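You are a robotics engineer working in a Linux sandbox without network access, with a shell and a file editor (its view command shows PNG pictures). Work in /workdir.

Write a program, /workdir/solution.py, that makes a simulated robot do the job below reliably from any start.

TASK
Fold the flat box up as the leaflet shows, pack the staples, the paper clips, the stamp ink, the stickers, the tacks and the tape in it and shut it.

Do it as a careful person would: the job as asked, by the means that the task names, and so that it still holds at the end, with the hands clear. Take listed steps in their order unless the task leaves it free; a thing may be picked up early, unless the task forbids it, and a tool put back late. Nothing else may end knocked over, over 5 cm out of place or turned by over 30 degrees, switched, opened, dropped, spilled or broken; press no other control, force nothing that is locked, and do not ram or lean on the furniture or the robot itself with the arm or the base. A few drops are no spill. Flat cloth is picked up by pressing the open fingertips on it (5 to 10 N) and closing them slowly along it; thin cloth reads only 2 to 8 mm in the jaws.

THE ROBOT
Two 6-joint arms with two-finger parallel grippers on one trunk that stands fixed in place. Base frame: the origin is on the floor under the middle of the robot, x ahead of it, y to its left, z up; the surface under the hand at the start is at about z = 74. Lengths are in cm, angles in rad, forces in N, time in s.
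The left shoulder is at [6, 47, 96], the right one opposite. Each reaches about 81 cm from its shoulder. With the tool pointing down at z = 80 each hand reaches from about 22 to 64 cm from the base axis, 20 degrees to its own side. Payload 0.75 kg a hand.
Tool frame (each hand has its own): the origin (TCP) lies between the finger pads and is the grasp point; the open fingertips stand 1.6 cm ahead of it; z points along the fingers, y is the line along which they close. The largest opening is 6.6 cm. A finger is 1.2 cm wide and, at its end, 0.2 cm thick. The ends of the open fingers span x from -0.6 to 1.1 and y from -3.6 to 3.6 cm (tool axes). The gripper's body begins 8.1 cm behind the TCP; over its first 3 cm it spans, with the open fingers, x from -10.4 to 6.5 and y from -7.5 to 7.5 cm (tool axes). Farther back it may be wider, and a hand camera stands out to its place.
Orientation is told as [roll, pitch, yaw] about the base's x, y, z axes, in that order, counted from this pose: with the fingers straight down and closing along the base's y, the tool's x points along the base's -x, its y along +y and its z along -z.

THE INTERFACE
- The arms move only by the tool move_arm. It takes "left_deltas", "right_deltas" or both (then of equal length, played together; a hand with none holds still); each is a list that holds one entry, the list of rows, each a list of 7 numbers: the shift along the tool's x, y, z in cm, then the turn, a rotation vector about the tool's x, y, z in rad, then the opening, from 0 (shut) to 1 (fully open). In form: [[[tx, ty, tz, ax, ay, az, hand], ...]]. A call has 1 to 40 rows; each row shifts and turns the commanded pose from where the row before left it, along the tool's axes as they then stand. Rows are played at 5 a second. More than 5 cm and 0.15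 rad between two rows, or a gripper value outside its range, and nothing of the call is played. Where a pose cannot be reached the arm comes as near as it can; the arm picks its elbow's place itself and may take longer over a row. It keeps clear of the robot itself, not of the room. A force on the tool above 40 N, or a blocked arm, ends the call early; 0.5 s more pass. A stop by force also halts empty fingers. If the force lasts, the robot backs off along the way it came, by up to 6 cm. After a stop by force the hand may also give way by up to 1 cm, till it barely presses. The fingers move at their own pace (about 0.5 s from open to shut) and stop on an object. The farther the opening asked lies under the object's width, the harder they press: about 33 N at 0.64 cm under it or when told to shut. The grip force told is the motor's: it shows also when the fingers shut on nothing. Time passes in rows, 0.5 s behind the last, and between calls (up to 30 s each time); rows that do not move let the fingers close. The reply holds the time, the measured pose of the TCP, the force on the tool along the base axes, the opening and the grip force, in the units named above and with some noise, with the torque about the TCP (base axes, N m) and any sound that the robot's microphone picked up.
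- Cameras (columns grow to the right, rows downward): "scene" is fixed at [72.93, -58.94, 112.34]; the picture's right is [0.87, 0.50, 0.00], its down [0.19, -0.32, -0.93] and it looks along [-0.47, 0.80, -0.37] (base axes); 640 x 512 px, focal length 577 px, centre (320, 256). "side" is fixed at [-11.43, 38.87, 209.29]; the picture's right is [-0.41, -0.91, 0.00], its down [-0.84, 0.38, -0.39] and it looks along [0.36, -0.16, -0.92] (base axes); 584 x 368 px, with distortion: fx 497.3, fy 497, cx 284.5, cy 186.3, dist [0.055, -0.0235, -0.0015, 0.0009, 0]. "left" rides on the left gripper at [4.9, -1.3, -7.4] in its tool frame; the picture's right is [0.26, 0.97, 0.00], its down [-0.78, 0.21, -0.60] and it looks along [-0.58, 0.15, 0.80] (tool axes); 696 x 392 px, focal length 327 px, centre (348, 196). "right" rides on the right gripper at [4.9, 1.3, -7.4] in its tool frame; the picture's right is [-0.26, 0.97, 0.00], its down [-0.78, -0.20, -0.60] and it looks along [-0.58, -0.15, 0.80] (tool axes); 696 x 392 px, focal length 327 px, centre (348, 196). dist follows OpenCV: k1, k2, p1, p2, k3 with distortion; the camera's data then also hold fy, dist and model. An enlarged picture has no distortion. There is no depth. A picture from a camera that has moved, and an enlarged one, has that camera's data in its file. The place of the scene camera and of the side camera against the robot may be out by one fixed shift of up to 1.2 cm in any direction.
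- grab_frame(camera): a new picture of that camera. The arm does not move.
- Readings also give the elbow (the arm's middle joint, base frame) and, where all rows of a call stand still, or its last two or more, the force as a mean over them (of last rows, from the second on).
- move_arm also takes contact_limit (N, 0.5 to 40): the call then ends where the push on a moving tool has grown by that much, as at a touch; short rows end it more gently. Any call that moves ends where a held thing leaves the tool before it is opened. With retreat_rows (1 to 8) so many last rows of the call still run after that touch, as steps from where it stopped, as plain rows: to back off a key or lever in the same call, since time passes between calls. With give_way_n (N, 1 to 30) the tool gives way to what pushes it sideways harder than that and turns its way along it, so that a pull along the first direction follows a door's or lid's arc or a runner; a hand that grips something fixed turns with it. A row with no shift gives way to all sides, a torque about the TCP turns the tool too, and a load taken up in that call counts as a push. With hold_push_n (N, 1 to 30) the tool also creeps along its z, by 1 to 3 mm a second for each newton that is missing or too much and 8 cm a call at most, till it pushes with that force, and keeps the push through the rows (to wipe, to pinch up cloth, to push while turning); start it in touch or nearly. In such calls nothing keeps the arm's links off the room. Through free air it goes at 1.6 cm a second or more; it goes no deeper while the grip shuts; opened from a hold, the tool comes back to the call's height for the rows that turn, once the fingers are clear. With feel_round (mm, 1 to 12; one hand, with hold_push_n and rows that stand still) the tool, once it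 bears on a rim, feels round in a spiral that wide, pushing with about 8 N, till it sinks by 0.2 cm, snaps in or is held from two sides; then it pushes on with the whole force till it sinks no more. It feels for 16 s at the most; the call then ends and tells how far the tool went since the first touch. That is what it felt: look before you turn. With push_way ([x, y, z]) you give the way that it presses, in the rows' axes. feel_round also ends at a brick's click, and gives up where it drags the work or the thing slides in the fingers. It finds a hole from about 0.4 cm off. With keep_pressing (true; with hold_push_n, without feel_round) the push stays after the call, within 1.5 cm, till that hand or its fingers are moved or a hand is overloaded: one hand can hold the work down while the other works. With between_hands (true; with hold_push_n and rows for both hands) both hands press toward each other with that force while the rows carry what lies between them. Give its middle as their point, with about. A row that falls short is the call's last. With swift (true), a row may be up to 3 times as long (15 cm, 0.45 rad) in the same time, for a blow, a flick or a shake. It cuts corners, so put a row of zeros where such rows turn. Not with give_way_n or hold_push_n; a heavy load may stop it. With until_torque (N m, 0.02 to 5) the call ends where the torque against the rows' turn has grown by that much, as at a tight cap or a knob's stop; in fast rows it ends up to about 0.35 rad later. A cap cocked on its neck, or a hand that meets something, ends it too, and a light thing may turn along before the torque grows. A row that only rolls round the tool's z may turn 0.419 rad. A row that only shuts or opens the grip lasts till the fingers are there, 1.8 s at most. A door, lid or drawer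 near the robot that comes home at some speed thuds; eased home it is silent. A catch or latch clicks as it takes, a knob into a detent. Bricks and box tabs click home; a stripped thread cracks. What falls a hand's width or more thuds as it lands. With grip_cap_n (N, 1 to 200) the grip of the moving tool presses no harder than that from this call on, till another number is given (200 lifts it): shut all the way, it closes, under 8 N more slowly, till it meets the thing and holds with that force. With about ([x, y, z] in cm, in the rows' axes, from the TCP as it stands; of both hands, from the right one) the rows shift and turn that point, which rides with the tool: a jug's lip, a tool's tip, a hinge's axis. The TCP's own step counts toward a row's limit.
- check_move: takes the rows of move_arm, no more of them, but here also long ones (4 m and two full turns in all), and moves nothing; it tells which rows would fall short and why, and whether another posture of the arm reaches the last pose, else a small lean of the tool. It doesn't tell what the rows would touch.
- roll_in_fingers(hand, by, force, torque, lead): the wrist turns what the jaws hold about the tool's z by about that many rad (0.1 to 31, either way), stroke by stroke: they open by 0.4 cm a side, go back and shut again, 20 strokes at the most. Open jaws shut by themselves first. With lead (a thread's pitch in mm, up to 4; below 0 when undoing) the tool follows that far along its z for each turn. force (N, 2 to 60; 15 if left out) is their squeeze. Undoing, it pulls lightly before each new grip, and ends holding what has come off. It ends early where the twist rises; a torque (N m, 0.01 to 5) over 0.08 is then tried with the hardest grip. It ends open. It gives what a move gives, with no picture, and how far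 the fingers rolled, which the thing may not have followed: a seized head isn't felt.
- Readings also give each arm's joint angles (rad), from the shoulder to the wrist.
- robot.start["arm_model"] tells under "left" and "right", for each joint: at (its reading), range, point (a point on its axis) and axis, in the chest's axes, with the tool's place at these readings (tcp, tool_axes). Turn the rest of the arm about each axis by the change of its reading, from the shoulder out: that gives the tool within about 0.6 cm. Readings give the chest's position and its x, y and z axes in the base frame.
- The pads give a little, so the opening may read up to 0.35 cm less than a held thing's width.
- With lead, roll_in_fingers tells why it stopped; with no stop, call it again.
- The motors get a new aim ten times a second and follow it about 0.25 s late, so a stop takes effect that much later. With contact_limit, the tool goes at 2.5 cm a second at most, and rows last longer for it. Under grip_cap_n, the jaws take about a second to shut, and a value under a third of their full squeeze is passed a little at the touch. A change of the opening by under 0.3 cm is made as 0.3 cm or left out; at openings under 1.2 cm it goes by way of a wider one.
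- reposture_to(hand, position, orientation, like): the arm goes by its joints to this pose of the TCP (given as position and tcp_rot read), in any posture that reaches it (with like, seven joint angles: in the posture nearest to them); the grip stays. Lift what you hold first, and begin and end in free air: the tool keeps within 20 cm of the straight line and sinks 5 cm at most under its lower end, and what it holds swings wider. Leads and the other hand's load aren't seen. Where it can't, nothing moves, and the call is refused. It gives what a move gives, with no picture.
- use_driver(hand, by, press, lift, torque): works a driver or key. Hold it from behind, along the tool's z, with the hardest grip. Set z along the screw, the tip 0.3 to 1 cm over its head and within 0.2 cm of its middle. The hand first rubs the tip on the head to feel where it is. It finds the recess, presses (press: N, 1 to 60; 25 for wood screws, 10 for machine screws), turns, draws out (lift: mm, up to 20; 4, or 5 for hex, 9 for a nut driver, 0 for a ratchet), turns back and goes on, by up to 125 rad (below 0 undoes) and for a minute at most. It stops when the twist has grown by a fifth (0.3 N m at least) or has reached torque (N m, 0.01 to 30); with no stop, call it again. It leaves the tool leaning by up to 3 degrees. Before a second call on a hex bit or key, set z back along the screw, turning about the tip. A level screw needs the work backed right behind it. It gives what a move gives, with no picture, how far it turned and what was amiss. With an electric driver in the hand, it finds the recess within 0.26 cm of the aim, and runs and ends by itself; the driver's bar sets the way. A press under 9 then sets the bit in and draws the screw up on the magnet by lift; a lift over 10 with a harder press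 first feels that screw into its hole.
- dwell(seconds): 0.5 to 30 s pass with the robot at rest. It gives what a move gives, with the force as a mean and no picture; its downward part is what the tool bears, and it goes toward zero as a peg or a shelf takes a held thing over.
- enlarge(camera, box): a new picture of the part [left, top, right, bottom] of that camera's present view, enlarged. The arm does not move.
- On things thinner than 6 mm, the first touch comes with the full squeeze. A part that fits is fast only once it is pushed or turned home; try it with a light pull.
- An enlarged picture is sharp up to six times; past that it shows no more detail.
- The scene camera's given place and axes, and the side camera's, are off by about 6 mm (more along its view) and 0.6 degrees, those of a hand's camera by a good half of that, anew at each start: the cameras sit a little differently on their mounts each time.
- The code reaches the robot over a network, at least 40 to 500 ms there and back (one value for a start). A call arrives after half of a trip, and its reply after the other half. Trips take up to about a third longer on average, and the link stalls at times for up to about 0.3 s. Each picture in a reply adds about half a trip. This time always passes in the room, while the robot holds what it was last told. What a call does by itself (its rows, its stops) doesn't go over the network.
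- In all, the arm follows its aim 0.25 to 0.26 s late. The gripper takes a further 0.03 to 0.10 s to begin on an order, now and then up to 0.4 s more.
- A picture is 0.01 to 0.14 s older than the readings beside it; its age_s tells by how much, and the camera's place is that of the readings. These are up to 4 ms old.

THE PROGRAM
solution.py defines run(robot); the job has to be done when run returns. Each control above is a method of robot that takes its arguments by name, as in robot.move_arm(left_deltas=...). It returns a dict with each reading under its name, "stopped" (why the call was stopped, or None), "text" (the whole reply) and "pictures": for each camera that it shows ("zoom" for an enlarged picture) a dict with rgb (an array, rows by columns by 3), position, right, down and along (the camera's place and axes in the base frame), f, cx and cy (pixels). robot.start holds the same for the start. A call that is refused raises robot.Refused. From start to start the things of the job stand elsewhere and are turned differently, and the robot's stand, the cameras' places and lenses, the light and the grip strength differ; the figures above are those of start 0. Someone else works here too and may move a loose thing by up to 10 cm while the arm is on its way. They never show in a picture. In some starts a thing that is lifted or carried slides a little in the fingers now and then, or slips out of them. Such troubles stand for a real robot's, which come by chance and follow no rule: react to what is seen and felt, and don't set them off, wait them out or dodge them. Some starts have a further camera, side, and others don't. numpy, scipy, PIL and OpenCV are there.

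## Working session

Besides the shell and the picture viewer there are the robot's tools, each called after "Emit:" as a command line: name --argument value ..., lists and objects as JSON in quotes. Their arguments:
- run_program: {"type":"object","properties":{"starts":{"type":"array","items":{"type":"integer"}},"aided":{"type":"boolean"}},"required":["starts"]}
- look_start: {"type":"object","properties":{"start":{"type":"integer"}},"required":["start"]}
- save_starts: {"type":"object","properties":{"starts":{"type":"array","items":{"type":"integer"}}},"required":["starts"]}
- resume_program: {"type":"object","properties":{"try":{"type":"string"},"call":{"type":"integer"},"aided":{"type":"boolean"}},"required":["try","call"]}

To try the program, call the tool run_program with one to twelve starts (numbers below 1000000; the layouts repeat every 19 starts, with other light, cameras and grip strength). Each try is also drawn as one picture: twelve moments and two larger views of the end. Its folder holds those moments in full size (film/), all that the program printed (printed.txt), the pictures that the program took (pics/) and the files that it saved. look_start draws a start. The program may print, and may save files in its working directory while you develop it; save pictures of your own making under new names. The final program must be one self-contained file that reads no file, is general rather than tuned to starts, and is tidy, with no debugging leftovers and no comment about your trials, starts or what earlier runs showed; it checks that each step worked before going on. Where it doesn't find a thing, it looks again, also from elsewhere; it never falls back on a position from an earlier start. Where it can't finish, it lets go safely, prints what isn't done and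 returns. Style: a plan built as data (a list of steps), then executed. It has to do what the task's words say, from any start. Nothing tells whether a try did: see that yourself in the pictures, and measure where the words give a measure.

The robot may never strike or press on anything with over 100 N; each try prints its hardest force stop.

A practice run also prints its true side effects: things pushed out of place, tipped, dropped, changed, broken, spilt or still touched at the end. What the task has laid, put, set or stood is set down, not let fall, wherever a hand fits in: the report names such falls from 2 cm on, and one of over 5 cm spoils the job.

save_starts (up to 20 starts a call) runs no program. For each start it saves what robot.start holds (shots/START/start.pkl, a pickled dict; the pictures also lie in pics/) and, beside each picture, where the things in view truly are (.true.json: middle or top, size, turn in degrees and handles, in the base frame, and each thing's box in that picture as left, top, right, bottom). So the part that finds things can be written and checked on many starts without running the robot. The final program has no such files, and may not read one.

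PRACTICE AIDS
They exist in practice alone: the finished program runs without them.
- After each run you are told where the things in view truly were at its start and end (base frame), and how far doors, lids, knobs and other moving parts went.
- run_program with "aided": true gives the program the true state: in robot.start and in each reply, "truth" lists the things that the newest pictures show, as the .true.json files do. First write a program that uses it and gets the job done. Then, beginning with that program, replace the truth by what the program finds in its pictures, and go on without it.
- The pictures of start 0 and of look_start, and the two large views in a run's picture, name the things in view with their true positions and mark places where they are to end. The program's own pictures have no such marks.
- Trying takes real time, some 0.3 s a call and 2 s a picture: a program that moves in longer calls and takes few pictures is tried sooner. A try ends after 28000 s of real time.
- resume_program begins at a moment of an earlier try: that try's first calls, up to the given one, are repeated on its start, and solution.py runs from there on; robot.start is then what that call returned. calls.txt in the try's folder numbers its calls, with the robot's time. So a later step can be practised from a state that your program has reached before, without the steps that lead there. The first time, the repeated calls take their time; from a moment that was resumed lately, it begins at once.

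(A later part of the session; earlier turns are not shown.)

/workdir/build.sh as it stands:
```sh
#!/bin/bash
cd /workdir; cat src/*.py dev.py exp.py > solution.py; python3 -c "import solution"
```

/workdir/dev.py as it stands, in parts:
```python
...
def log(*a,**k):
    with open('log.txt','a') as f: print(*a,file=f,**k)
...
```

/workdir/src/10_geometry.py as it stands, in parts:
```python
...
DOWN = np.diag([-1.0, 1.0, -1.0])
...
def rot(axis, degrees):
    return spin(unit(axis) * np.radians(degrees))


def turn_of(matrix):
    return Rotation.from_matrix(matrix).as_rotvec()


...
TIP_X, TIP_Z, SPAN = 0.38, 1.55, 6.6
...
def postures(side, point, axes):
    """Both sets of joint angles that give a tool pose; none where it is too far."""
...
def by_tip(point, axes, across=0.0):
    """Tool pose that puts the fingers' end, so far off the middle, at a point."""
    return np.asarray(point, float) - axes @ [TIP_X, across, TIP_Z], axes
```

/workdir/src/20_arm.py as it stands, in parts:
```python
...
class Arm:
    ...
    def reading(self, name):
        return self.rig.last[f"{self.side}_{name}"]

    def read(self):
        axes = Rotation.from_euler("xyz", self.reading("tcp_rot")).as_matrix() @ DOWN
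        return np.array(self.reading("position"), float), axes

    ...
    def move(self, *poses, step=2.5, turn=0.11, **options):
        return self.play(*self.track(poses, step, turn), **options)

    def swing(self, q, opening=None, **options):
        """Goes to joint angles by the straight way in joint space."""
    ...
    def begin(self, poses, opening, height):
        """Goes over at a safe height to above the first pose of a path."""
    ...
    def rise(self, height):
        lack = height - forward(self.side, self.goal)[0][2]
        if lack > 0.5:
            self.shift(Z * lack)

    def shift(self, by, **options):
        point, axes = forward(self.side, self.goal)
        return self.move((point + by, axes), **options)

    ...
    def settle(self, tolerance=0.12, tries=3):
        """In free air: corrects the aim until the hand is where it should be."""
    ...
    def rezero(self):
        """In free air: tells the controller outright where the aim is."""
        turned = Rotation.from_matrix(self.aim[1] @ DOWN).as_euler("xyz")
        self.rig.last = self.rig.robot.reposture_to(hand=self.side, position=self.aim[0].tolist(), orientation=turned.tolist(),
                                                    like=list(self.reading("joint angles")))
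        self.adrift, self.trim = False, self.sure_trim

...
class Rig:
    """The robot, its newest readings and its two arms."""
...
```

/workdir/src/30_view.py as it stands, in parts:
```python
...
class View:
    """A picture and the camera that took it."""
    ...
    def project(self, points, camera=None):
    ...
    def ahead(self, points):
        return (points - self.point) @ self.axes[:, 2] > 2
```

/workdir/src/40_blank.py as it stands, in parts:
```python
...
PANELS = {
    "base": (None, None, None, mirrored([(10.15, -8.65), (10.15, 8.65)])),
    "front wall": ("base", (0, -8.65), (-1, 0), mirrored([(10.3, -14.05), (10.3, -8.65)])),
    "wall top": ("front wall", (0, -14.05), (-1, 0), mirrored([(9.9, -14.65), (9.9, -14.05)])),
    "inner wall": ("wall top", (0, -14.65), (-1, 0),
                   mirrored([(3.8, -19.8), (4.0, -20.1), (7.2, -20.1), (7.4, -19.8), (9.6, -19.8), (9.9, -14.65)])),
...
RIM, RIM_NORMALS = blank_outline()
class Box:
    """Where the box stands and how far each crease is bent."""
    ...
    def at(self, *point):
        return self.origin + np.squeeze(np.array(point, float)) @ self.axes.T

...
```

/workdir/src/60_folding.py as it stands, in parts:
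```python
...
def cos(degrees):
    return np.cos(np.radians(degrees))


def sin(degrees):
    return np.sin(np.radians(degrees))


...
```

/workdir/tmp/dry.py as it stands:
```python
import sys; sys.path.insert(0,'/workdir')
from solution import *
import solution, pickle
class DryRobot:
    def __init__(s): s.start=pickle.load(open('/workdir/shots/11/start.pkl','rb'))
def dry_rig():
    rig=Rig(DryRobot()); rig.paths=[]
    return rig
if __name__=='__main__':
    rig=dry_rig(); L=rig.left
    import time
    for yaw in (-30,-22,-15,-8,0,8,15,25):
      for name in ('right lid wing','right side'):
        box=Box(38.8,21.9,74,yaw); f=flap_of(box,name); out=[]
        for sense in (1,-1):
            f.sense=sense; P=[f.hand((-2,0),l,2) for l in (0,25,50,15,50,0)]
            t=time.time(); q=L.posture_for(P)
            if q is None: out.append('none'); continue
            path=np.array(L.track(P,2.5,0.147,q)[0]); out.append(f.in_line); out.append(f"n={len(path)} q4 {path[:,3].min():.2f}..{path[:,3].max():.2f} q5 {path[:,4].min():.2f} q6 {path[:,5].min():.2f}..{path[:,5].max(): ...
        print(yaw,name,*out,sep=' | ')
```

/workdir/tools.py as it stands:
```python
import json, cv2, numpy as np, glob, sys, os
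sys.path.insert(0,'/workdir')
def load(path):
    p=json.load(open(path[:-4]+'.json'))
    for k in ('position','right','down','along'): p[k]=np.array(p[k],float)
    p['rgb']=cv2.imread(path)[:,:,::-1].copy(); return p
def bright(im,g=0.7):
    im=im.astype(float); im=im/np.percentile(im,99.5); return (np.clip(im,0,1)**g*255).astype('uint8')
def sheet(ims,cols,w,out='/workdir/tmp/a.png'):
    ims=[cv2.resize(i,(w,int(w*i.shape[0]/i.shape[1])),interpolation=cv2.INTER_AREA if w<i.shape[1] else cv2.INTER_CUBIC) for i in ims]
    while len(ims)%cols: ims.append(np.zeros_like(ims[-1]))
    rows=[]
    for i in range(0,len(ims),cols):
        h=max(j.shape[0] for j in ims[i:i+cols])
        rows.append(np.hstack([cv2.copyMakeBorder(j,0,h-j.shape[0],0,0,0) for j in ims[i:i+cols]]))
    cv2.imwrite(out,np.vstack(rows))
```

Emit:
run_program --starts '[14,17,7,9]' --aided true

```text
start 14: the program ran to its end; ended at 61 s after 34 calls; force stops 0; side effects: none; picture: runs/087_start14/film.png
truly, at the start (base frame, cm): flat box middle [28.2, 28.9, 74.1], turned -18.0 degrees; staples middle [40.4, -17.6, 75.3], turned 46.0 degrees; flat box inside top [28.3, 29.1, 74.3], turned -18.0 degrees; paper clips middle [46.8, -11.6, 75.4], turned 39.0 degrees; stamp ink middle [35.1, -11.8, 75.7], turned 45.0 degrees; stickers middle [41.5, -5.9, 75.3], turned 41.0 degrees; tacks middle [29.8, -6.1, 75.4], turned 48.0 degrees; tape middle [36.2, -0.1, 75.3], turned 40.0 degrees; flat box right side middle [40.4, 25.0, 74.1], turned to 0.0 degrees (shut 90.0, open 0.0); flat box right front ear middle [36.9, 14.3, 74.1], turned to -0.0 degrees (shut 90.0, open 0.0); flat box front wall middle [24.7, 18.1, 74.1], turned to -0.0 degrees (shut 90.0,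 open 0.0); flat box wall top middle [23.8, 15.3, 74.1], turned to -0.0 degrees (shut 90.0, open 0.0); flat box inner wall middle [22.9, 12.5, 74.1], turned to -0.0 degrees (shut 90.0, open 0.0); flat box right back ear middle [43.9, 35.7, 74.1], turned to 0.0 degrees (shut 90.0, open 0.0); flat box leaflet middle [58.7, 34.9, 87.3], turned -95.0 degrees; flat box back wall middle [31.7, 39.7, 74.1], turned to -0.0 degrees (shut 90.0, open 0.0)
truly, at the end (base frame, cm): flat box middle [28.2, 28.9, 74.1], turned -18.0 degrees; staples middle [40.4, -17.6, 75.3], turned 46.0 degrees; flat box inside top [28.3, 29.1, 74.3], turned -18.0 degrees; paper clips middle [46.8, -11.6, 75.4], turned 39.0 degrees; stamp ink middle [35.1, -11.8, 75.7], turned 45.0 degrees; stickers middle [41.5, -5.9, 75.3], turned 41.0 degrees; tacks middle [29.8, -6.1, 75.4], turned 48.0 degrees; tape middle [36.2, -0.1, 75.3], turned 40.0 degrees; flat box back wall middle [31.7, 39.7, 74.1], turned to -0.0 degrees (shut 90.0, open 0.0); flat box right back ear middle [43.9, 35.7, 74.1], turned to 0.0 degrees (shut 90.0, open 0.0); flat box left back ear middle [19.5, 43.6, 74.1], turned to 0.0 degrees (shut 90.0, open 0.0); flat box right side middle [40.4, 25.0, 74.1], turned to 0.0 degrees (shut 90.0, open 0.0); flat box lid middle [35.1, 50.0, 74.1], turned to 0.0 degrees (shut 90.0, open 0.0); flat box left side middle [16.0, 32.9, 74.1], turned to 0.0 degrees (shut 90.0, open 0.0); flat box front wall middle [24.7, 18.1, 74.1], turned to -0.0 degrees (shut 90.0, open 0.0); flat box right lid wing middle [46.3, 46.7, 74.1], turned to 0.0 degrees (shut 90.0, open 0.0)
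truly, parts that move: flat box right side turns from 90 (shut) to 0 (open) degrees: 0 at the start, 0 to 0 on the way, 0 at the end; flat box right front ear turns from 90 (shut) to 0 (open) degrees: -0 at the start, -0 to -0 on the way, -0 at the end; flat box front wall turns from 90 (shut) to 0 (open) degrees: -0 at the start, -0 to -0 on the way, -0 at the end; flat box wall top turns from 90 (shut) to 0 (open) degrees: -0 at the start, -0 to -0 on the way, -0 at the end; flat box inner wall turns from 90 (shut) to 0 (open) degrees: -0 at the start, -0 to -0 on the way, -0 at the end; flat box right back ear turns from 90 (shut) to 0 (open) degrees: 0 at the start, 0 to 0 on the way, 0 at the end; flat box back wall turns from 90 (shut) to 0 (open) degrees: -0 at the start, -0 to -0 on the way, -0 at the end; flat box left side turns from 90 (shut) to 0 (open) degrees: 0 at the start, 0 to 0 on the way, 0 at the end

start 17: the program ran to its end; ended at 53 s after 33 calls; force stops 0; side effects: none; picture: runs/087_start17/film.png
truly, at the start (base frame, cm): flat box middle [27.4, 29.0, 74.1], turned -6.0 degrees; staples middle [47.7, -10.3, 75.3], turned 97.0 degrees; flat box inside top [27.4, 29.2, 74.3], turned -6.0 degrees; paper clips middle [47.1, -1.5, 75.4], turned 90.0 degrees; stamp ink middle [39.9, -10.8, 75.7], turned 96.0 degrees; stickers middle [39.3, -2.1, 75.3], turned 92.0 degrees; tacks middle [32.1, -11.4, 75.4], turned 99.0 degrees; tape middle [31.5, -2.6, 75.3], turned 91.0 degrees; flat box right side middle [40.1, 27.7, 74.1], turned to 0.0 degrees (shut 90.0, open 0.0); flat box right front ear middle [38.9, 16.5, 74.1], turned to -0.0 degrees (shut 90.0, open 0.0); grey goods tray middle [39.6, -6.5, 74.6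], turned 94.0 degrees; flat box front wall middle [26.2, 17.8, 74.1], turned to -0.0 degrees (shut 90.0, open 0.0); flat box leaflet middle [59.5, 31.0, 87.3], turned -93.0 degrees; flat box wall top middle [25.9, 14.8, 74.1], turned to -0.0 degrees (shut 90.0, open 0.0); flat box inner wall middle [25.6, 11.9, 74.1], turned to -0.0 degrees (shut 90.0, open 0.0); flat box right back ear middle [41.3, 38.9, 74.1], turned to 0.0 degrees (shut 90.0, open 0.0)
truly, at the end (base frame, cm): flat box middle [27.4, 29.0, 74.1], turned -6.0 degrees; staples middle [47.7, -10.3, 75.3], turned 97.0 degrees; flat box inside top [27.4, 29.2, 74.3], turned -6.0 degrees; paper clips middle [47.1, -1.5, 75.4], turned 90.0 degrees; stamp ink middle [39.9, -10.8, 75.7], turned 96.0 degrees; stickers middle [39.3, -2.1, 75.3], turned 92.0 degrees; tacks middle [32.1, -11.4, 75.4], turned 99.0 degrees; tape middle [31.5, -2.6, 75.3], turned 91.0 degrees; flat box back wall middle [28.6, 40.3, 74.1], turned to -0.0 degrees (shut 90.0, open 0.0); flat box right back ear middle [41.3, 38.9, 74.1], turned to 0.0 degrees (shut 90.0, open 0.0); flat box right side middle [40.1, 27.7, 74.1], turned to 0.0 degrees (shut 90.0, open 0.0); flat box lid middle [29.7, 51.1, 74.1], turned to 0.0 degrees (shut 90.0, open 0.0); flat box right lid wing middle [41.4, 50.2, 74.1], turned to 0.0 degrees (shut 90.0, open 0.0); flat box left back ear middle [15.8, 41.6, 74.1], turned to 0.0 degrees (shut 90.0, open 0.0); flat box left side middle [14.6, 30.4, 74.1], turned to 0.0 degrees (shut 90.0, open 0.0); flat box leaflet middle [59.5, 31.0, 87.3], turned -93.0 degrees
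truly, parts that move: flat box right side turns from 90 (shut) to 0 (open) degrees: 0 at the start, 0 to 0 on the way, 0 at the end; flat box right front ear turns from 90 (shut) to 0 (open) degrees: -0 at the start, -0 to -0 on the way, -0 at the end; flat box front wall turns from 90 (shut) to 0 (open) degrees: -0 at the start, -0 to -0 on the way, -0 at the end; flat box wall top turns from 90 (shut) to 0 (open) degrees: -0 at the start, -0 to -0 on the way, -0 at the end; flat box inner wall turns from 90 (shut) to 0 (open) degrees: -0 at the start, -0 to -0 on the way, -0 at the end; flat box right back ear turns from 90 (shut) to 0 (open) degrees: 0 at the start, 0 to 0 on the way, 0 at the end; flat box back wall turns from 90 (shut) to 0 (open) degrees: -0 at the start, -0 to -0 on the way, -0 at the end; flat box left side turns from 90 (shut) to 0 (open) degrees: 0 at the start, 0 to 0 on the way, 0 at the end

start 7: the program ran to its end; ended at 62 s after 35 calls; force stops 0; side effects: none; picture: runs/087_start7/film.png
truly, at the start (base frame, cm): flat box middle [26.5, 5.1, 74.1], turned 13.0 degrees; staples middle [35.6, -34.9, 75.3], turned 5.0 degrees; flat box inside top [26.5, 5.3, 74.3], turned 13.0 degrees; paper clips middle [44.4, -34.5, 75.4], turned -2.0 degrees; stamp ink middle [35.3, -27.1, 75.7], turned 4.0 degrees; stickers middle [44.1, -26.7, 75.3], turned 0.0 degrees; tacks middle [35.0, -19.3, 75.4], turned 7.0 degrees; tape middle [43.8, -18.9, 75.3], turned -1.0 degrees; flat box front wall middle [29.0, -5.9, 74.1], turned to -0.0 degrees (shut 90.0, open 0.0); flat box wall top middle [29.6, -8.8, 74.1], turned to -0.0 degrees (shut 90.0, open 0.0); flat box inner wall middle [30.3, -11.7, 74.1], turned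 to -0.0 degrees (shut 90.0, open 0.0); flat box right front ear middle [41.5, -3.1, 74.1], turned to -0.0 degrees (shut 90.0, open 0.0); flat box right side middle [39.0, 7.9, 74.1], turned to 0.0 degrees (shut 90.0, open 0.0); flat box left front ear middle [16.5, -8.6, 74.1], turned to -0.0 degrees (shut 90.0, open 0.0); flat box left side middle [14.0, 2.3, 74.1], turned to 0.0 degrees (shut 90.0, open 0.0); flat box back wall middle [24.0, 16.2, 74.1], turned to -0.0 degrees (shut 90.0, open 0.0)
truly, at the end (base frame, cm): flat box middle [26.5, 5.1, 74.1], turned 13.0 degrees; staples middle [35.6, -34.9, 75.3], turned 5.0 degrees; flat box inside top [26.5, 5.3, 74.3], turned 13.0 degrees; paper clips middle [44.4, -34.5, 75.4], turned -2.0 degrees; stamp ink middle [35.3, -27.1, 75.7], turned 4.0 degrees; stickers middle [44.1, -26.7, 75.3], turned 0.0 degrees; tacks middle [35.0, -19.3, 75.4], turned 7.0 degrees; tape middle [43.8, -18.9, 75.3], turned -1.0 degrees; flat box right lid wing middle [33.1, 29.6, 74.1], turned to 0.0 degrees (shut 90.0, open 0.0); flat box lid flap middle [19.4, 36.8, 74.1], turned to 0.0 degrees (shut 90.0, open 0.0); grey goods tray middle [39.7, -26.9, 74.6], turned 2.0 degrees; flat box lid middle [21.7, 26.7, 74.1], turned to 0.0 degrees (shut 90.0, open 0.0); flat box right back ear middle [36.6, 18.9, 74.1], turned to 0.0 degrees (shut 90.0, open 0.0); flat box back wall middle [24.0, 16.2, 74.1], turned to -0.0 degrees (shut 90.0, open 0.0); flat box inner wall middle [30.3, -11.7, 74.1], turned to -0.0 degrees (shut 90.0, open 0.0); flat box leaflet middle [58.2, 15.8, 87.3], turned -92.0 degrees
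truly, parts that move: flat box front wall turns from 90 (shut) to 0 (open) degrees: -0 at the start, -0 to -0 on the way, -0 at the end; flat box wall top turns from 90 (shut) to 0 (open) degrees: -0 at the start, -0 to -0 on the way, -0 at the end; flat box inner wall turns from 90 (shut) to 0 (open) degrees: -0 at the start, -0 to -0 on the way, -0 at the end; flat box right front ear turns from 90 (shut) to 0 (open) degrees: -0 at the start, -0 to -0 on the way, -0 at the end; flat box right side turns from 90 (shut) to 0 (open) degrees: 0 at the start, 0 to 0 on the way, 0 at the end; flat box left front ear turns from 90 (shut) to 0 (open) degrees: -0 at the start, -0 to -0 on the way, -0 at the end; flat box left side turns from 90 (shut) to 0 (open) degrees: 0 at the start, 0 to 0 on the way, 0 at the end; flat box back wall turns from 90 (shut) to 0 (open) degrees: -0 at the start, -0 to -0 on the way, -0 at the end

start 9: the program ran to its end; ended at 59 s after 34 calls; force stops 0; side effects: none; picture: runs/087_start9/film.png
truly, at the start (base frame, cm): flat box middle [31.2, 30.9, 74.1], turned 18.0 degrees; staples middle [32.9, -6.7, 75.3], turned -47.0 degrees; flat box inside top [31.2, 31.1, 74.3], turned 18.0 degrees; paper clips middle [38.6, -13.4, 75.4], turned -54.0 degrees; stamp ink middle [38.8, -1.6, 75.7], turned -48.0 degrees; stickers middle [44.5, -8.3, 75.3], turned -52.0 degrees; tacks middle [44.8, 3.4, 75.4], turned -45.0 degrees; tape middle [50.5, -3.3, 75.3], turned -53.0 degrees; flat box front wall middle [34.7, 20.1, 74.1], turned to -0.0 degrees (shut 90.0, open 0.0); flat box wall top middle [35.6, 17.3, 74.1], turned to -0.0 degrees (shut 90.0, open 0.0); flat box inner wall middle [36.5, 14.5,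 74.1], turned to -0.0 degrees (shut 90.0, open 0.0); grey goods tray middle [41.7, -5.0, 74.6], turned -50.0 degrees; flat box right front ear middle [46.9, 24.2, 74.1], turned to -0.0 degrees (shut 90.0, open 0.0); flat box left front ear middle [22.5, 16.3, 74.1], turned to -0.0 degrees (shut 90.0, open 0.0); flat box right side middle [43.4, 34.9, 74.1], turned to 0.0 degrees (shut 90.0, open 0.0); flat box left side middle [19.0, 27.0, 74.1], turned to 0.0 degrees (shut 90.0, open 0.0)
truly, at the end (base frame, cm): flat box middle [31.2, 30.9, 74.1], turned 18.0 degrees; staples middle [32.9, -6.7, 75.3], turned -47.0 degrees; flat box inside top [31.2, 31.1, 74.3], turned 18.0 degrees; paper clips middle [38.6, -13.4, 75.4], turned -54.0 degrees; stamp ink middle [38.8, -1.6, 75.7], turned -48.0 degrees; stickers middle [44.5, -8.3, 75.3], turned -52.0 degrees; tacks middle [44.8, 3.4, 75.4], turned -45.0 degrees; tape middle [50.5, -3.3, 75.3], turned -53.0 degrees; flat box back wall middle [27.7, 41.7, 74.1], turned to -0.0 degrees (shut 90.0, open 0.0); flat box right side middle [43.4, 34.9, 74.1], turned to 0.0 degrees (shut 90.0, open 0.0); flat box right back ear middle [39.9, 45.6, 74.1], turned to 0.0 degrees (shut 90.0, open 0.0); flat box left side middle [19.0, 27.0, 74.1], turned to 0.0 degrees (shut 90.0, open 0.0); flat box front wall middle [34.7, 20.1, 74.1], turned to -0.0 degrees (shut 90.0, open 0.0); flat box left back ear middle [15.6, 37.7, 74.1], turned to 0.0 degrees (shut 90.0, open 0.0); flat box lid middle [24.4, 52.0, 74.1], turned to 0.0 degrees (shut 90.0, open 0.0); flat box wall top middle [35.6, 17.3, 74.1], turned to -0.0 degrees (shut 90.0, open 0.0)
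truly, parts that move: flat box front wall turns from 90 (shut) to 0 (open) degrees: -0 at the start, -0 to -0 on the way, -0 at the end; flat box wall top turns from 90 (shut) to 0 (open) degrees: -0 at the start, -0 to -0 on the way, -0 at the end; flat box inner wall turns from 90 (shut) to 0 (open) degrees: -0 at the start, -0 to -0 on the way, -0 at the end; flat box right front ear turns from 90 (shut) to 0 (open) degrees: -0 at the start, -0 to -0 on the way, -0 at the end; flat box left front ear turns from 90 (shut) to 0 (open) degrees: -0 at the start, -0 to -0 on the way, -0 at the end; flat box right side turns from 90 (shut) to 0 (open) degrees: 0 at the start, 0 to 0 on the way, 0 at the end; flat box left side turns from 90 (shut) to 0 (open) degrees: 0 at the start, 0 to 0 on the way, 0 at the end; flat box back wall turns from 90 (shut) to 0 (open) degrees: -0 at the start, -0 to -0 on the way, -0 at the end
```

```bash
cd /workdir; for d in $(ls -d runs/* | tail -4); do echo $d; cat $d/log.txt; done
```

```text
runs/087_start14
first [27. 30. 74.] -16 0.57 true [28.2 28.9 74. ] -17.77847682028168
l 0.56 85 0.11 | l 0.32 68 0.12 | l 0.32 64 0.13 | l 0.67 139 0.17 | l 0.44 116 0.27 | l 0.51 57 0.5 | r 0.69 155 0.38 | r 0.69 147 0.36 | r 0.63 130 0.36 | r 0.53 119 0.39 | r 0.57 126 0.39 | r 0.5 103 0.43 | 
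[ 1.08  0.13 -0.85 -1.33 -2.09  0.11] [ 0.1  -0.1   0.02] [ 0.14 -0.06  0.01]
[-0.03 -0.27 -0.15 -3.26  1.3  -4.38] [-0.31  0.12  0.55] [-0.16 -0.58 -0.06]
box [29.18 28.68 73.97] -19.0 err [ 0.98 -0.22 -0.03] -1.2 t 60.6 67
runs/087_start17
first [28. 28. 74.] -8 0.52 true [27.4 29.  74. ] -5.814372054560664
l 0.45 116 0.1 | l 0.33 75 0.19 | l 0.29 44 0.23 | l 0.59 121 0.25 | l 0.19 45 0.24 | l 0.54 113 0.33 | r 0.68 143 0.27 | r 0.6 124 0.26 | r 0.56 96 0.24 | r 0.59 104 0.26 | r 0.39 63 0.31 | r 0.49 91 0.31 | 
[-1.02 -0.28 -0.52  0.8   2.4   1.62] [-0.21 -0.27 -0.3 ] [ 0.09 -0.23  0.02]
[ 0.49  0.04 -0.25 -1.56 -0.01 -1.22] [-0.35  0.01  0.34] [-0.27  0.12 -0.03]
box [27.24 29.24 74.  ] -5.7 err [-0.16  0.24 -0.  ] 0.1 t 53.4 61
runs/087_start7
first [27.  6. 74.] 12 0.35 true [26.5  5.1 74. ] 12.600766179379143
l 0.35 76 0.1 | l 0.29 69 0.21 | l 0.45 73 0.2 | l 0.23 54 0.27 | l 0.16 16 0.24 | l 0.44 64 0.34 | r 0.5 111 0.27 | r 0.18 45 0.28 | r 0.31 53 0.26 | r 0.42 76 0.26 | r 0.41 67 0.32 | r 0.49 89 0.33 | 
[-1.14 -0.17 -0.04  2.25  0.07  1.49] [-0.15  0.3  -0.04] [ 0.17 -0.07 -0.05]
[-0.75 -0.15  0.12  1.14 -0.13 -0.5 ] [0.1  0.12 0.22] [ 0.05  0.27 -0.02]
box [26.9   5.15 73.91] 12.7 err [ 0.4   0.05 -0.09] 0.1 t 62.3 70
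runs/087_start9
first [30. 31. 74.] 20 0.59 true [31.2 30.9 74. ] 18.126257037261144
l 0.46 84 0.1 | l 0.21 57 0.16 | l 0.6 129 0.14 | l 0.27 36 0.17 | l 0.22 32 0.2 | l 0.66 146 0.25 | r 0.43 120 0.21 | r 0.51 108 0.24 | r 0.7 176 0.27 | r 0.64 152 0.32 | r 0.41 74 0.36 | r 0.2 54 0.42 | 
[-0.12  0.04  0.31 -1.11 -0.56 -2.36] [-0.37 -0.33  0.06] [ 0.06 -0.32  0.07]
[-0.43 -0.31  0.27  2.91 -2.07  2.83] [-0.21  0.15  0.06] [-0.01 -0.48  0.  ]
box [31.3  31.19 73.85] 18.5 err [ 0.1   0.29 -0.15] 0.4 t 59.1 66
```

```bash
cd /workdir; cat > tmp/sv.py <<'P'
import sys; sys.path.insert(0,'/workdir/tmp')
from dry import *
from tools import *
def mkview(rgb,focal,centre,cam,joints=None):
    v=View(dict(rgb=rgb,position=cam[0],right=cam[1][:,0],down=cam[1][:,1],along=cam[1][:,2],f=focal[0],cx=centre[0]+0.5,cy=centre[1]+0.5)); v.joints=joints; return v
def survey(d):
    S=pickle.load(open(glob.glob(f'/workdir/runs/{d}/survey.pkl')[0],'rb'))
    S['V']=[mkview(r,f,c,cam,j) for s,r,f,c,j,cam in S['views']]
    for v,w in zip(S['V'],S['views']): v.side=w[0]
    b=Box(0,0,0,0); b.__dict__.update(S['box']); S['b']=b
    return S
if __name__=='__main__':
    S=survey(sys.argv[1]); ims=[]
    for v in S['V']:
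        im=bright(v.rgb[:,:,::-1]).copy()
        for p in v.project(S['b'].at(RIM)): cv2.circle(im,(int(round(p[0])),int(round(p[1]))),1,(0,255,0),-1)
        ims.append(im)
    sheet(ims,4,420)
P
python3 tmp/sv.py 087_start14
```

```text
(no output)
```

View /workdir/tmp/a.png

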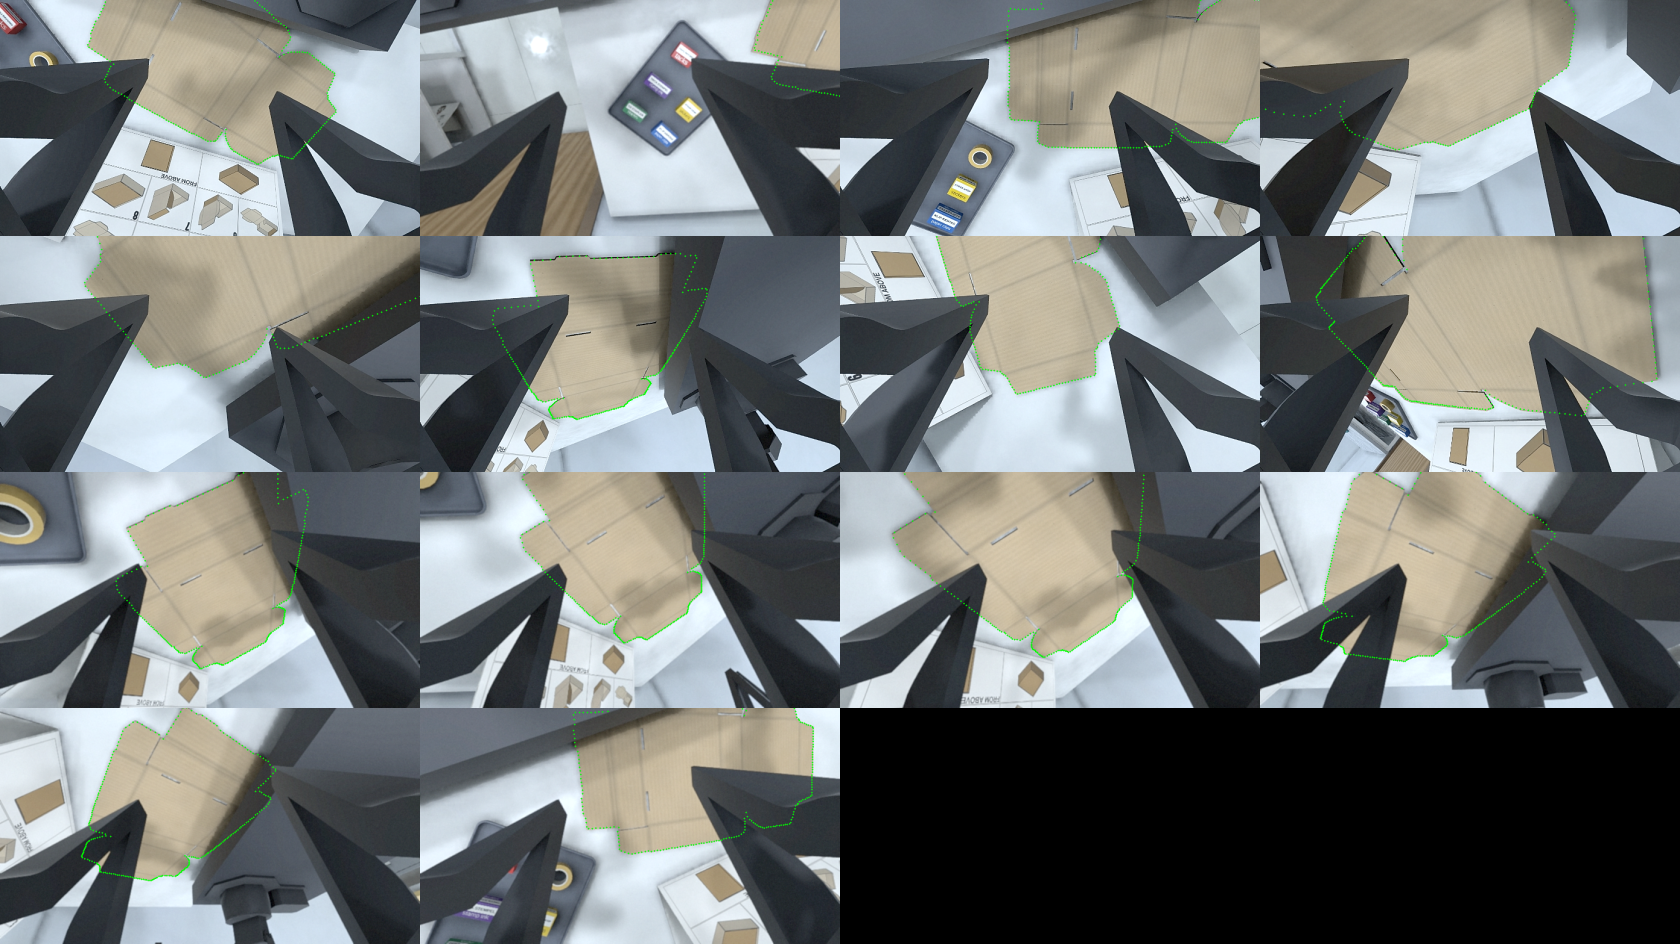

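```bash
cd /workdir; cat > tmp/lf.py <<'P'
import sys; sys.path.insert(0,'/workdir/tmp')
from sv import *
from scipy.optimize import minimize
import time
def sheet_points(box,x,yaw,lean,step):
    along,up=np.meshgrid(np.arange(-35,45,step),np.arange(1,30,step))
    A=rot(Z,yaw); foot=np.array([x,box.origin[1],box.origin[2]])
    return foot+np.dstack([up*sin(lean),along,up*cos(lean)])@A.T
def find(S):
    box=S['b']; V=S['V']; E=[]
    for v in V:
        m=np.zeros(v.light.shape,np.uint8)
        for p in PANELS.values():
            P=box.at(np.c_[p[3],np.zeros(len(p[3]))])
            if v.ahead(P).all(): cv2.fillPoly(m,[np.int32(v.project(P))],1)
        E.append((v.card*(1-cv2.dilate(m,np.ones((9,9),np.uint8)))).astype(np.float32))
    def votes(p,step):
        P=sheet_points(box,*p,step)
        e=np.array([cv2.remap(e,np.where(v.ahead(P)[...,None],v.project(P),-9).astype(np.float32),None,cv2.INTER_LINEAR) for v,e in zip(V,E)])
        a,b=np.clip(e,0,1).sum(0),np.clip(-e,0,1).sum(0)
        return np.clip(a-1-2*b,0,None)
    t=time.time()
    x0=box.at(RIM)[:,0].max()
    C=sorted(((votes(p,1.5).sum(),p) for p in product(x0+np.arange(-3,25,1.5),(-8,0,8),(10,22,34))),reverse=True)
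    r=minimize(lambda p:-votes(p,0.6).sum(),C[0][1],method='Nelder-Mead',options=dict(initial_simplex=np.array(C[0][1])+np.r_[[[0,0,0]],np.diag([1,4,5])],xatol=0.1,fatol=1))
    vv=votes(r.x,0.25); P=sheet_points(box,*r.x,0.25)[vv>0.5]
    mid=np.array([r.x[0],box.origin[1],0]); 
    print(C[0],C[5][0],r.x,r.fun,'y',np.percentile(P[:,1],[1,99]),f'{time.time()-t:.1f}s')
    return r.x,vv
ims=[]
for d,true in (('087_start14',(58.7,34.9,-5)),('087_start17',(59.5,31,-3)),('087_start7',(58.2,15.8,-2)),('087_start9',None)):
    S=survey(d); p,vv=find(S); ims.append(cv2.cvtColor((np.clip(vv/4,0,1)*255).astype('uint8')[::-1],cv2.COLOR_GRAY2BGR))
    if true:
        A=rot(Z,true[2]); f=np.array([*true[:2],0])-A[:,0]*9.65; print('  true foot x',f[0]+(S['true']['origin'][1]-f[1])*A[0,1]/A[1,1]+S['b'].origin[0]-S['true']['origin'][0],true)
sheet(ims,2,500)
P
python3 tmp/lf.py
```

```text
(np.float32(204.62466), (np.float64(48.66225372780014), -8, 34)) 158.1892 [48.7  -7.12 33.31] -1360.0147705078125 y [16.57 50.91] 0.4s
  true foot x 49.472391934194846 (58.7, 34.9, -5)
(np.float32(179.7708), (np.float64(50.173096750776), -8, 22)) 147.16083 [49.96 -2.72 22.99] -1228.0548095703125 y [15.31 46.57] 0.4s
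  true foot x 49.56823618405149 (59.5, 31, -3)
(np.float32(92.71897), (np.float64(50.48542731809766), 0, 10)) 77.42869 [ 50.83  -9.39 -20.32] -668.8768310546875 y [-24.29  30.76] 0.8s
  true foot x 48.57408603195617 (58.2, 15.8, -2)
(np.float32(297.747), (np.float64(49.69455078786846), 0, 34)) 249.73367 [50.7  -1.11 29.32] -2043.7392578125 y [-1.18 57.21] 0.4s
```

View /workdir/tmp/a.png

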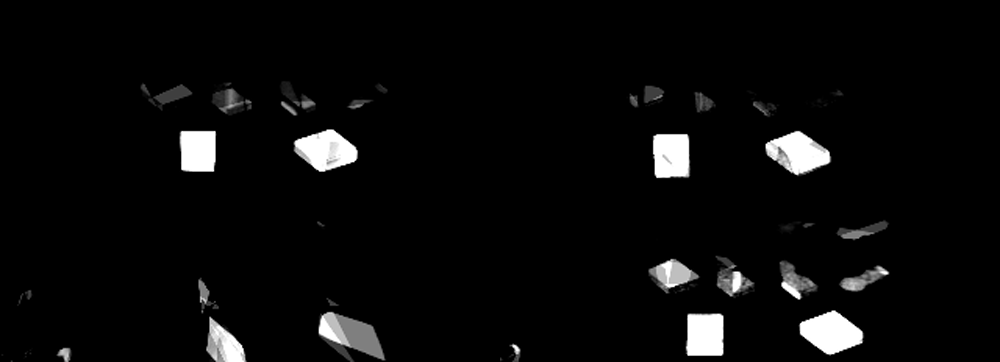

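```bash
cd /workdir; sed -n '/^def run(robot)/,$p' runs/045_start7/solution.py; cut -c1-250 runs/045_start7/log.txt | head -30; head -c 600 runs/045_start7/probe.json
```

```text
def run(robot):
    rig=Rig(robot); L=rig.left
    p0,A0=L.read(); out=[]
    for y,z,yaw,(lx,ly) in product((2,16,30,47),(74.3,84),(0,90,-90),((0,0),(25,0),(-30,0),(0,45),(0,-45))):
        A=rot(Y,lx)@rot(X,ly)@rot(Z,yaw)@DOWN
        xs=np.arange(40,14,-0.75)
        poses=[(np.array([36,y,92.]),rot(Z,yaw/2)@DOWN)]+[by_tip((x,y,z),A) for x in xs]
        rows=[]; p,B=p0,A0
        for P,C in poses:
            rows.append([*map(float,B.T@(P-p)),*map(float,turn_of(B.T@C)),1.0]); p,B=P,C
        try: t=robot.check_move(left_deltas=[rows])['text']
        except robot.Refused as e: t='REFUSED '+str(e)
        out.append(dict(y=y,z=z,yaw=yaw,lx=lx,ly=ly,text=t))
    json.dump(out,open('probe.json','w')); log('done')
done
[{"y": 2, "z": 74.3, "yaw": 0, "lx": 0, "ly": 0, "text": "left hand would fall short: row 30, 31, 32, 33, 34, 35, 36 (row 30: the arm would meet the robot's body; short by 1.0 cm and 0.0 rad; no clear posture reaches the last pose from here)"}, {"y": 2, "z": 74.3, "yaw": 0, "lx": 25, "ly": 0, "text": "left hand would fall short: row 2, 3, 4, 5, 6, 7, 33, 34, 35, 36 (row 2: joint 2 at its end (1 is at the shoulder); short by 4.4 cm and 0.105 rad; no clear posture reaches the last pose from here)"}, {"y": 2, "z": 74.3, "yaw": 0, "lx": -30, "ly": 0, "text": "left hand would fall short: row 19, 20
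```

```bash
cd /workdir; python3 - <<'P'
import json,re,numpy as np
for r in json.load(open('runs/045_start7/probe.json')):
    t=r['text']; m=re.search(r'row ([\d, ]+) \(row \d+: ([^;]*)',t)
    if not m: s='all ok'
    else:
        rows=[int(k) for k in m.group(1).replace(' ','').split(',') if k]; k=36
        while k in rows: k-=1
        s=f"minx={40-0.75*(k-2):.2f} {m.group(2)[-12:]}"
    if r['y'] in (16,30): print(r['y'],r['z'],r['yaw'],r['lx'],r['ly'],s)
P
```

```text
16 74.3 0 0 0 minx=22.75 robot's body
16 74.3 0 25 0 minx=17.50 robot's body
16 74.3 0 -30 0 minx=28.00 robot's body
16 74.3 0 0 45 minx=23.50 robot's body
16 74.3 0 0 -45 minx=23.50 robot's body
16 74.3 90 0 0 minx=23.50 robot's body
16 74.3 90 25 0 minx=20.50 robot's body
16 74.3 90 -30 0 minx=40.75 he shoulder)
16 74.3 90 0 45 minx=25.00 robot's body
16 74.3 90 0 -45 minx=25.00 robot's body
16 74.3 -90 0 0 minx=23.50 robot's body
16 74.3 -90 25 0 minx=20.50 robot's body
16 74.3 -90 -30 0 minx=29.50 robot's body
16 74.3 -90 0 45 minx=25.00 robot's body
16 74.3 -90 0 -45 minx=25.00 robot's body
16 84 0 0 0 all ok
16 84 0 25 0 all ok
16 84 0 -30 0 all ok
16 84 0 0 45 minx=19.00 robot's body
16 84 0 0 -45 minx=19.00 robot's body
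16 84 90 0 0 all ok
16 84 90 25 0 all ok
16 84 90 -30 0 minx=37.75 he shoulder)
16 84 90 0 45 all ok
16 84 90 0 -45 all ok
16 84 -90 0 0 all ok
16 84 -90 25 0 all ok
16 84 -90 -30 0 minx=21.25 robot's body
16 84 -90 0 45 all ok
16 84 -90 0 -45 all ok
30 74.3 0 0 0 minx=22.75 robot's body
30 74.3 0 25 0 minx=17.50 robot's body
30 74.3 0 -30 0 minx=28.00 robot's body
30 74.3 0 0 45 minx=23.50 robot's body
30 74.3 0 0 -45 minx=23.50 robot's body
30 74.3 90 0 0 minx=25.00 robot's body
30 74.3 90 25 0 minx=20.50 robot's body
30 74.3 90 -30 0 minx=40.75 he shoulder)
30 74.3 90 0 45 minx=25.00 robot's body
30 74.3 90 0 -45 minx=25.00 robot's body
30 74.3 -90 0 0 minx=25.00 robot's body
30 74.3 -90 25 0 minx=20.50 robot's body
30 74.3 -90 -30 0 minx=29.50 robot's body
30 74.3 -90 0 45 minx=25.00 robot's body
30 74.3 -90 0 -45 minx=26.50 he shoulder)
30 84 0 0 0 all ok
30 84 0 25 0 all ok
30 84 0 -30 0 all ok
30 84 0 0 45 minx=19.00 robot's body
30 84 0 0 -45 minx=19.00 robot's body
30 84 90 0 0 all ok
30 84 90 25 0 all ok
30 84 90 -30 0 minx=34.75 he shoulder)
30 84 90 0 45 all ok
30 84 90 0 -45 minx=19.75 robot's body
30 84 -90 0 0 all ok
30 84 -90 25 0 all ok
30 84 -90 -30 0 minx=22.00 robot's body
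30 84 -90 0 45 all ok
30 84 -90 0 -45 minx=18.25 robot's body
```

```bash
cd /workdir; python3 - <<'P'
from tools import *
ims=[bright(cv2.imread(f'shots/{s}/pics/000_scene.png')) for s in (14,1,9,6)]
sheet(ims,2,640)
P
```

```text
(no output)
```

View /workdir/tmp/a.png

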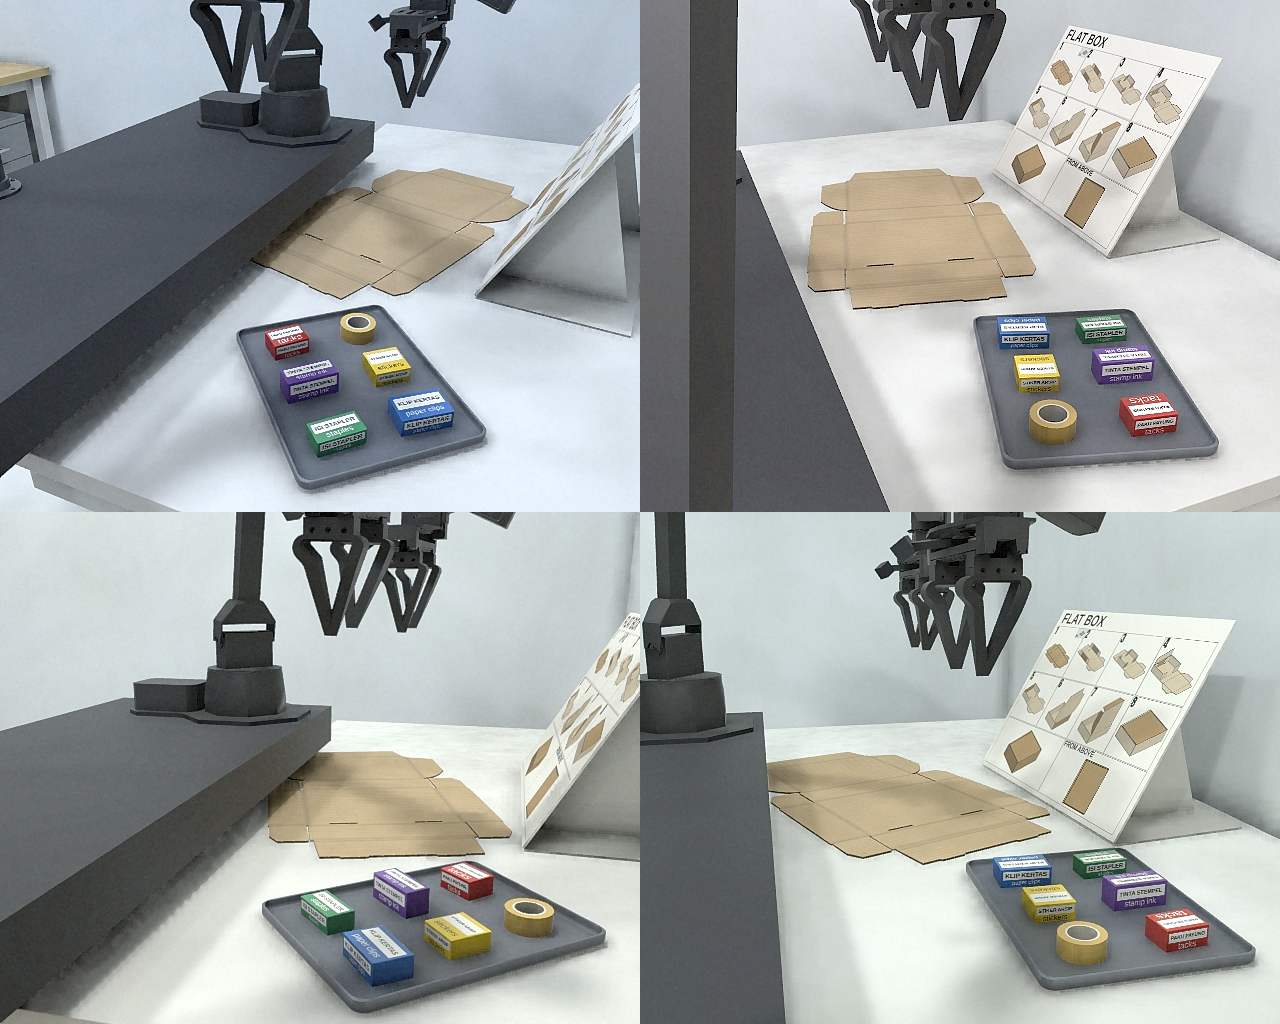

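```bash
cd /workdir; cat > exp.py <<'P'
def run(robot):
    import re
    rig=Rig(robot); L=rig.left
    L.swing(postures('left',np.array([34,30,95.]),DOWN)[0]); L.rezero()
    p0,A0=L.read(); out=[]
    for y,z,yaw,op in [*product((12,22,32,44),(74.3,),(90,-90,75,-75,105,-105),(1.,)),*product((20,40),(76,77.7,79.5),(0,45,90,135,-45,-90,-135),(0.,))]:
        A=rot(Z,yaw)@DOWN
        xs=np.arange(29,14,-0.4)[:38]
        poses=[(np.array([34,y,90.]),rot(Z,yaw/2)@DOWN)]+[by_tip((x,y,z),A) for x in xs]
        rows=[]; p,B=p0,A0
        for P,C in poses:
            rows.append([*map(float,B.T@(P-p)),*map(float,turn_of(B.T@C)),op]); p,B=P,C
        t=robot.check_move(left_deltas=[rows])['text']
        m=re.search(r'row ([\d, ]+) \(row \d+: ([^;]*); ([^;]*)',t)
        log(y,z,yaw,m and f"{xs[int(m.group(1).split(',')[0])-2]:.1f} {m.group(2)[-8:]} {m.group(3)[9:12]}",end=' | ')
    log()
    for y in (20,40):
        A=rot(Z,-90)@DOWN
        L.begin([by_tip((28,y,75.2),A)],SPAN,88); L.move(by_tip((28,y,75.2),A)); L.settle()
        for x in (26,25.5,25,24.5,24,23.5,23):
            ok=L.move(by_tip((x,y,75.2),A)); p,R=L.read()
            log(y,x,ok,p+R@[TIP_X,0,TIP_Z],R[:,2],L.reading('contact_force'),[l for l in rig.last['text'].split('\n') if 'reach' in l or 'short' in l])
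            if not ok: break
        L.shift(X*4); L.rise(88)
P
./build.sh
```

```text
(no output)
```

Emit:
run_program --starts '[13]'

```text
start 13: the program ran to its end; ended at 70 s after 95 calls; force stops 0; side effects: none; picture: runs/088_start13/film.png
truly, at the start (base frame, cm): flat box middle [52.1, 31.9, 74.1], turned 21.0 degrees; staples middle [60.8, -20.1, 75.3], turned 78.0 degrees; flat box inside top [52.1, 32.1, 74.3], turned 21.0 degrees; paper clips middle [63.2, -11.6, 75.4], turned 71.0 degrees; stamp ink middle [53.3, -18.0, 75.7], turned 77.0 degrees; stickers middle [55.6, -9.5, 75.3], turned 73.0 degrees; tacks middle [45.8, -16.0, 75.4], turned 80.0 degrees; tape middle [48.1, -7.5, 75.3], turned 72.0 degrees; flat box left side middle [40.1, 27.4, 74.1], turned to 0.0 degrees (shut 90.0, open 0.0); flat box left front ear middle [44.2, 16.9, 74.1], turned to -0.0 degrees (shut 90.0, open 0.0); flat box left back ear middle [36.1, 37.9, 74.1], turned to 0.0 degrees (shut 90.0, open 0.0); flat box front wall middle [56.2, 21.4, 74.1], turned to -0.0 degrees (shut 90.0, open 0.0); flat box wall top middle [57.2, 18.6, 74.1], turned to -0.0 degrees (shut 90.0, open 0.0); flat box inner wall middle [58.3, 15.8, 74.1], turned to -0.0 degrees (shut 90.0, open 0.0); flat box back wall middle [48.1, 42.5, 74.1], turned to -0.0 degrees (shut 90.0, open 0.0); flat box left lid wing middle [33.1, 48.7, 74.1], turned to 0.0 degrees (shut 90.0, open 0.0)
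truly, at the end (base frame, cm): flat box middle [52.1, 31.9, 74.1], turned 21.0 degrees; staples middle [60.8, -20.1, 75.3], turned 78.0 degrees; flat box inside top [52.1, 32.1, 74.3], turned 21.0 degrees; paper clips middle [63.2, -11.6, 75.4], turned 71.0 degrees; stamp ink middle [53.3, -18.0, 75.7], turned 77.0 degrees; stickers middle [55.6, -9.5, 75.3], turned 73.0 degrees; tacks middle [45.8, -16.0, 75.4], turned 80.0 degrees; tape middle [48.1, -7.5, 75.3], turned 72.0 degrees; flat box left back ear middle [36.1, 37.9, 74.1], turned to 0.0 degrees (shut 90.0, open 0.0); flat box left lid wing middle [33.1, 48.7, 74.1], turned to 0.0 degrees (shut 90.0, open 0.0); flat box left side middle [40.1, 27.4, 74.1], turned to 0.0 degrees (shut 90.0, open 0.0); flat box back wall middle [48.1, 42.5, 74.1], turned to -0.0 degrees (shut 90.0, open 0.0); flat box lid middle [44.2, 52.6, 74.1], turned to 0.0 degrees (shut 90.0, open 0.0); flat box lid flap middle [40.5, 62.3, 74.1], turned to 0.0 degrees (shut 90.0, open 0.0); flat box left front ear middle [44.2, 16.9, 74.1], turned to -0.0 degrees (shut 90.0, open 0.0); flat box right lid wing middle [55.1, 57.1, 74.1], turned to 0.0 degrees (shut 90.0, open 0.0)
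truly, parts that move: flat box left side turns from 90 (shut) to 0 (open) degrees: 0 at the start, 0 to 0 on the way, 0 at the end; flat box left front ear turns from 90 (shut) to 0 (open) degrees: -0 at the start, -0 to -0 on the way, -0 at the end; flat box left back ear turns from 90 (shut) to 0 (open) degrees: 0 at the start, 0 to 0 on the way, 0 at the end; flat box front wall turns from 90 (shut) to 0 (open) degrees: -0 at the start, -0 to -0 on the way, -0 at the end; flat box wall top turns from 90 (shut) to 0 (open) degrees: -0 at the start, -0 to -0 on the way, -0 at the end; flat box inner wall turns from 90 (shut) to 0 (open) degrees: -0 at the start, -0 to -0 on the way, -0 at the end; flat box back wall turns from 90 (shut) to 0 (open) degrees: -0 at the start, -0 to -0 on the way, -0 at the end; flat box left lid wing turns from 90 (shut) to 0 (open) degrees: 0 at the start, 0 to 0 on the way, 0 at the end
```

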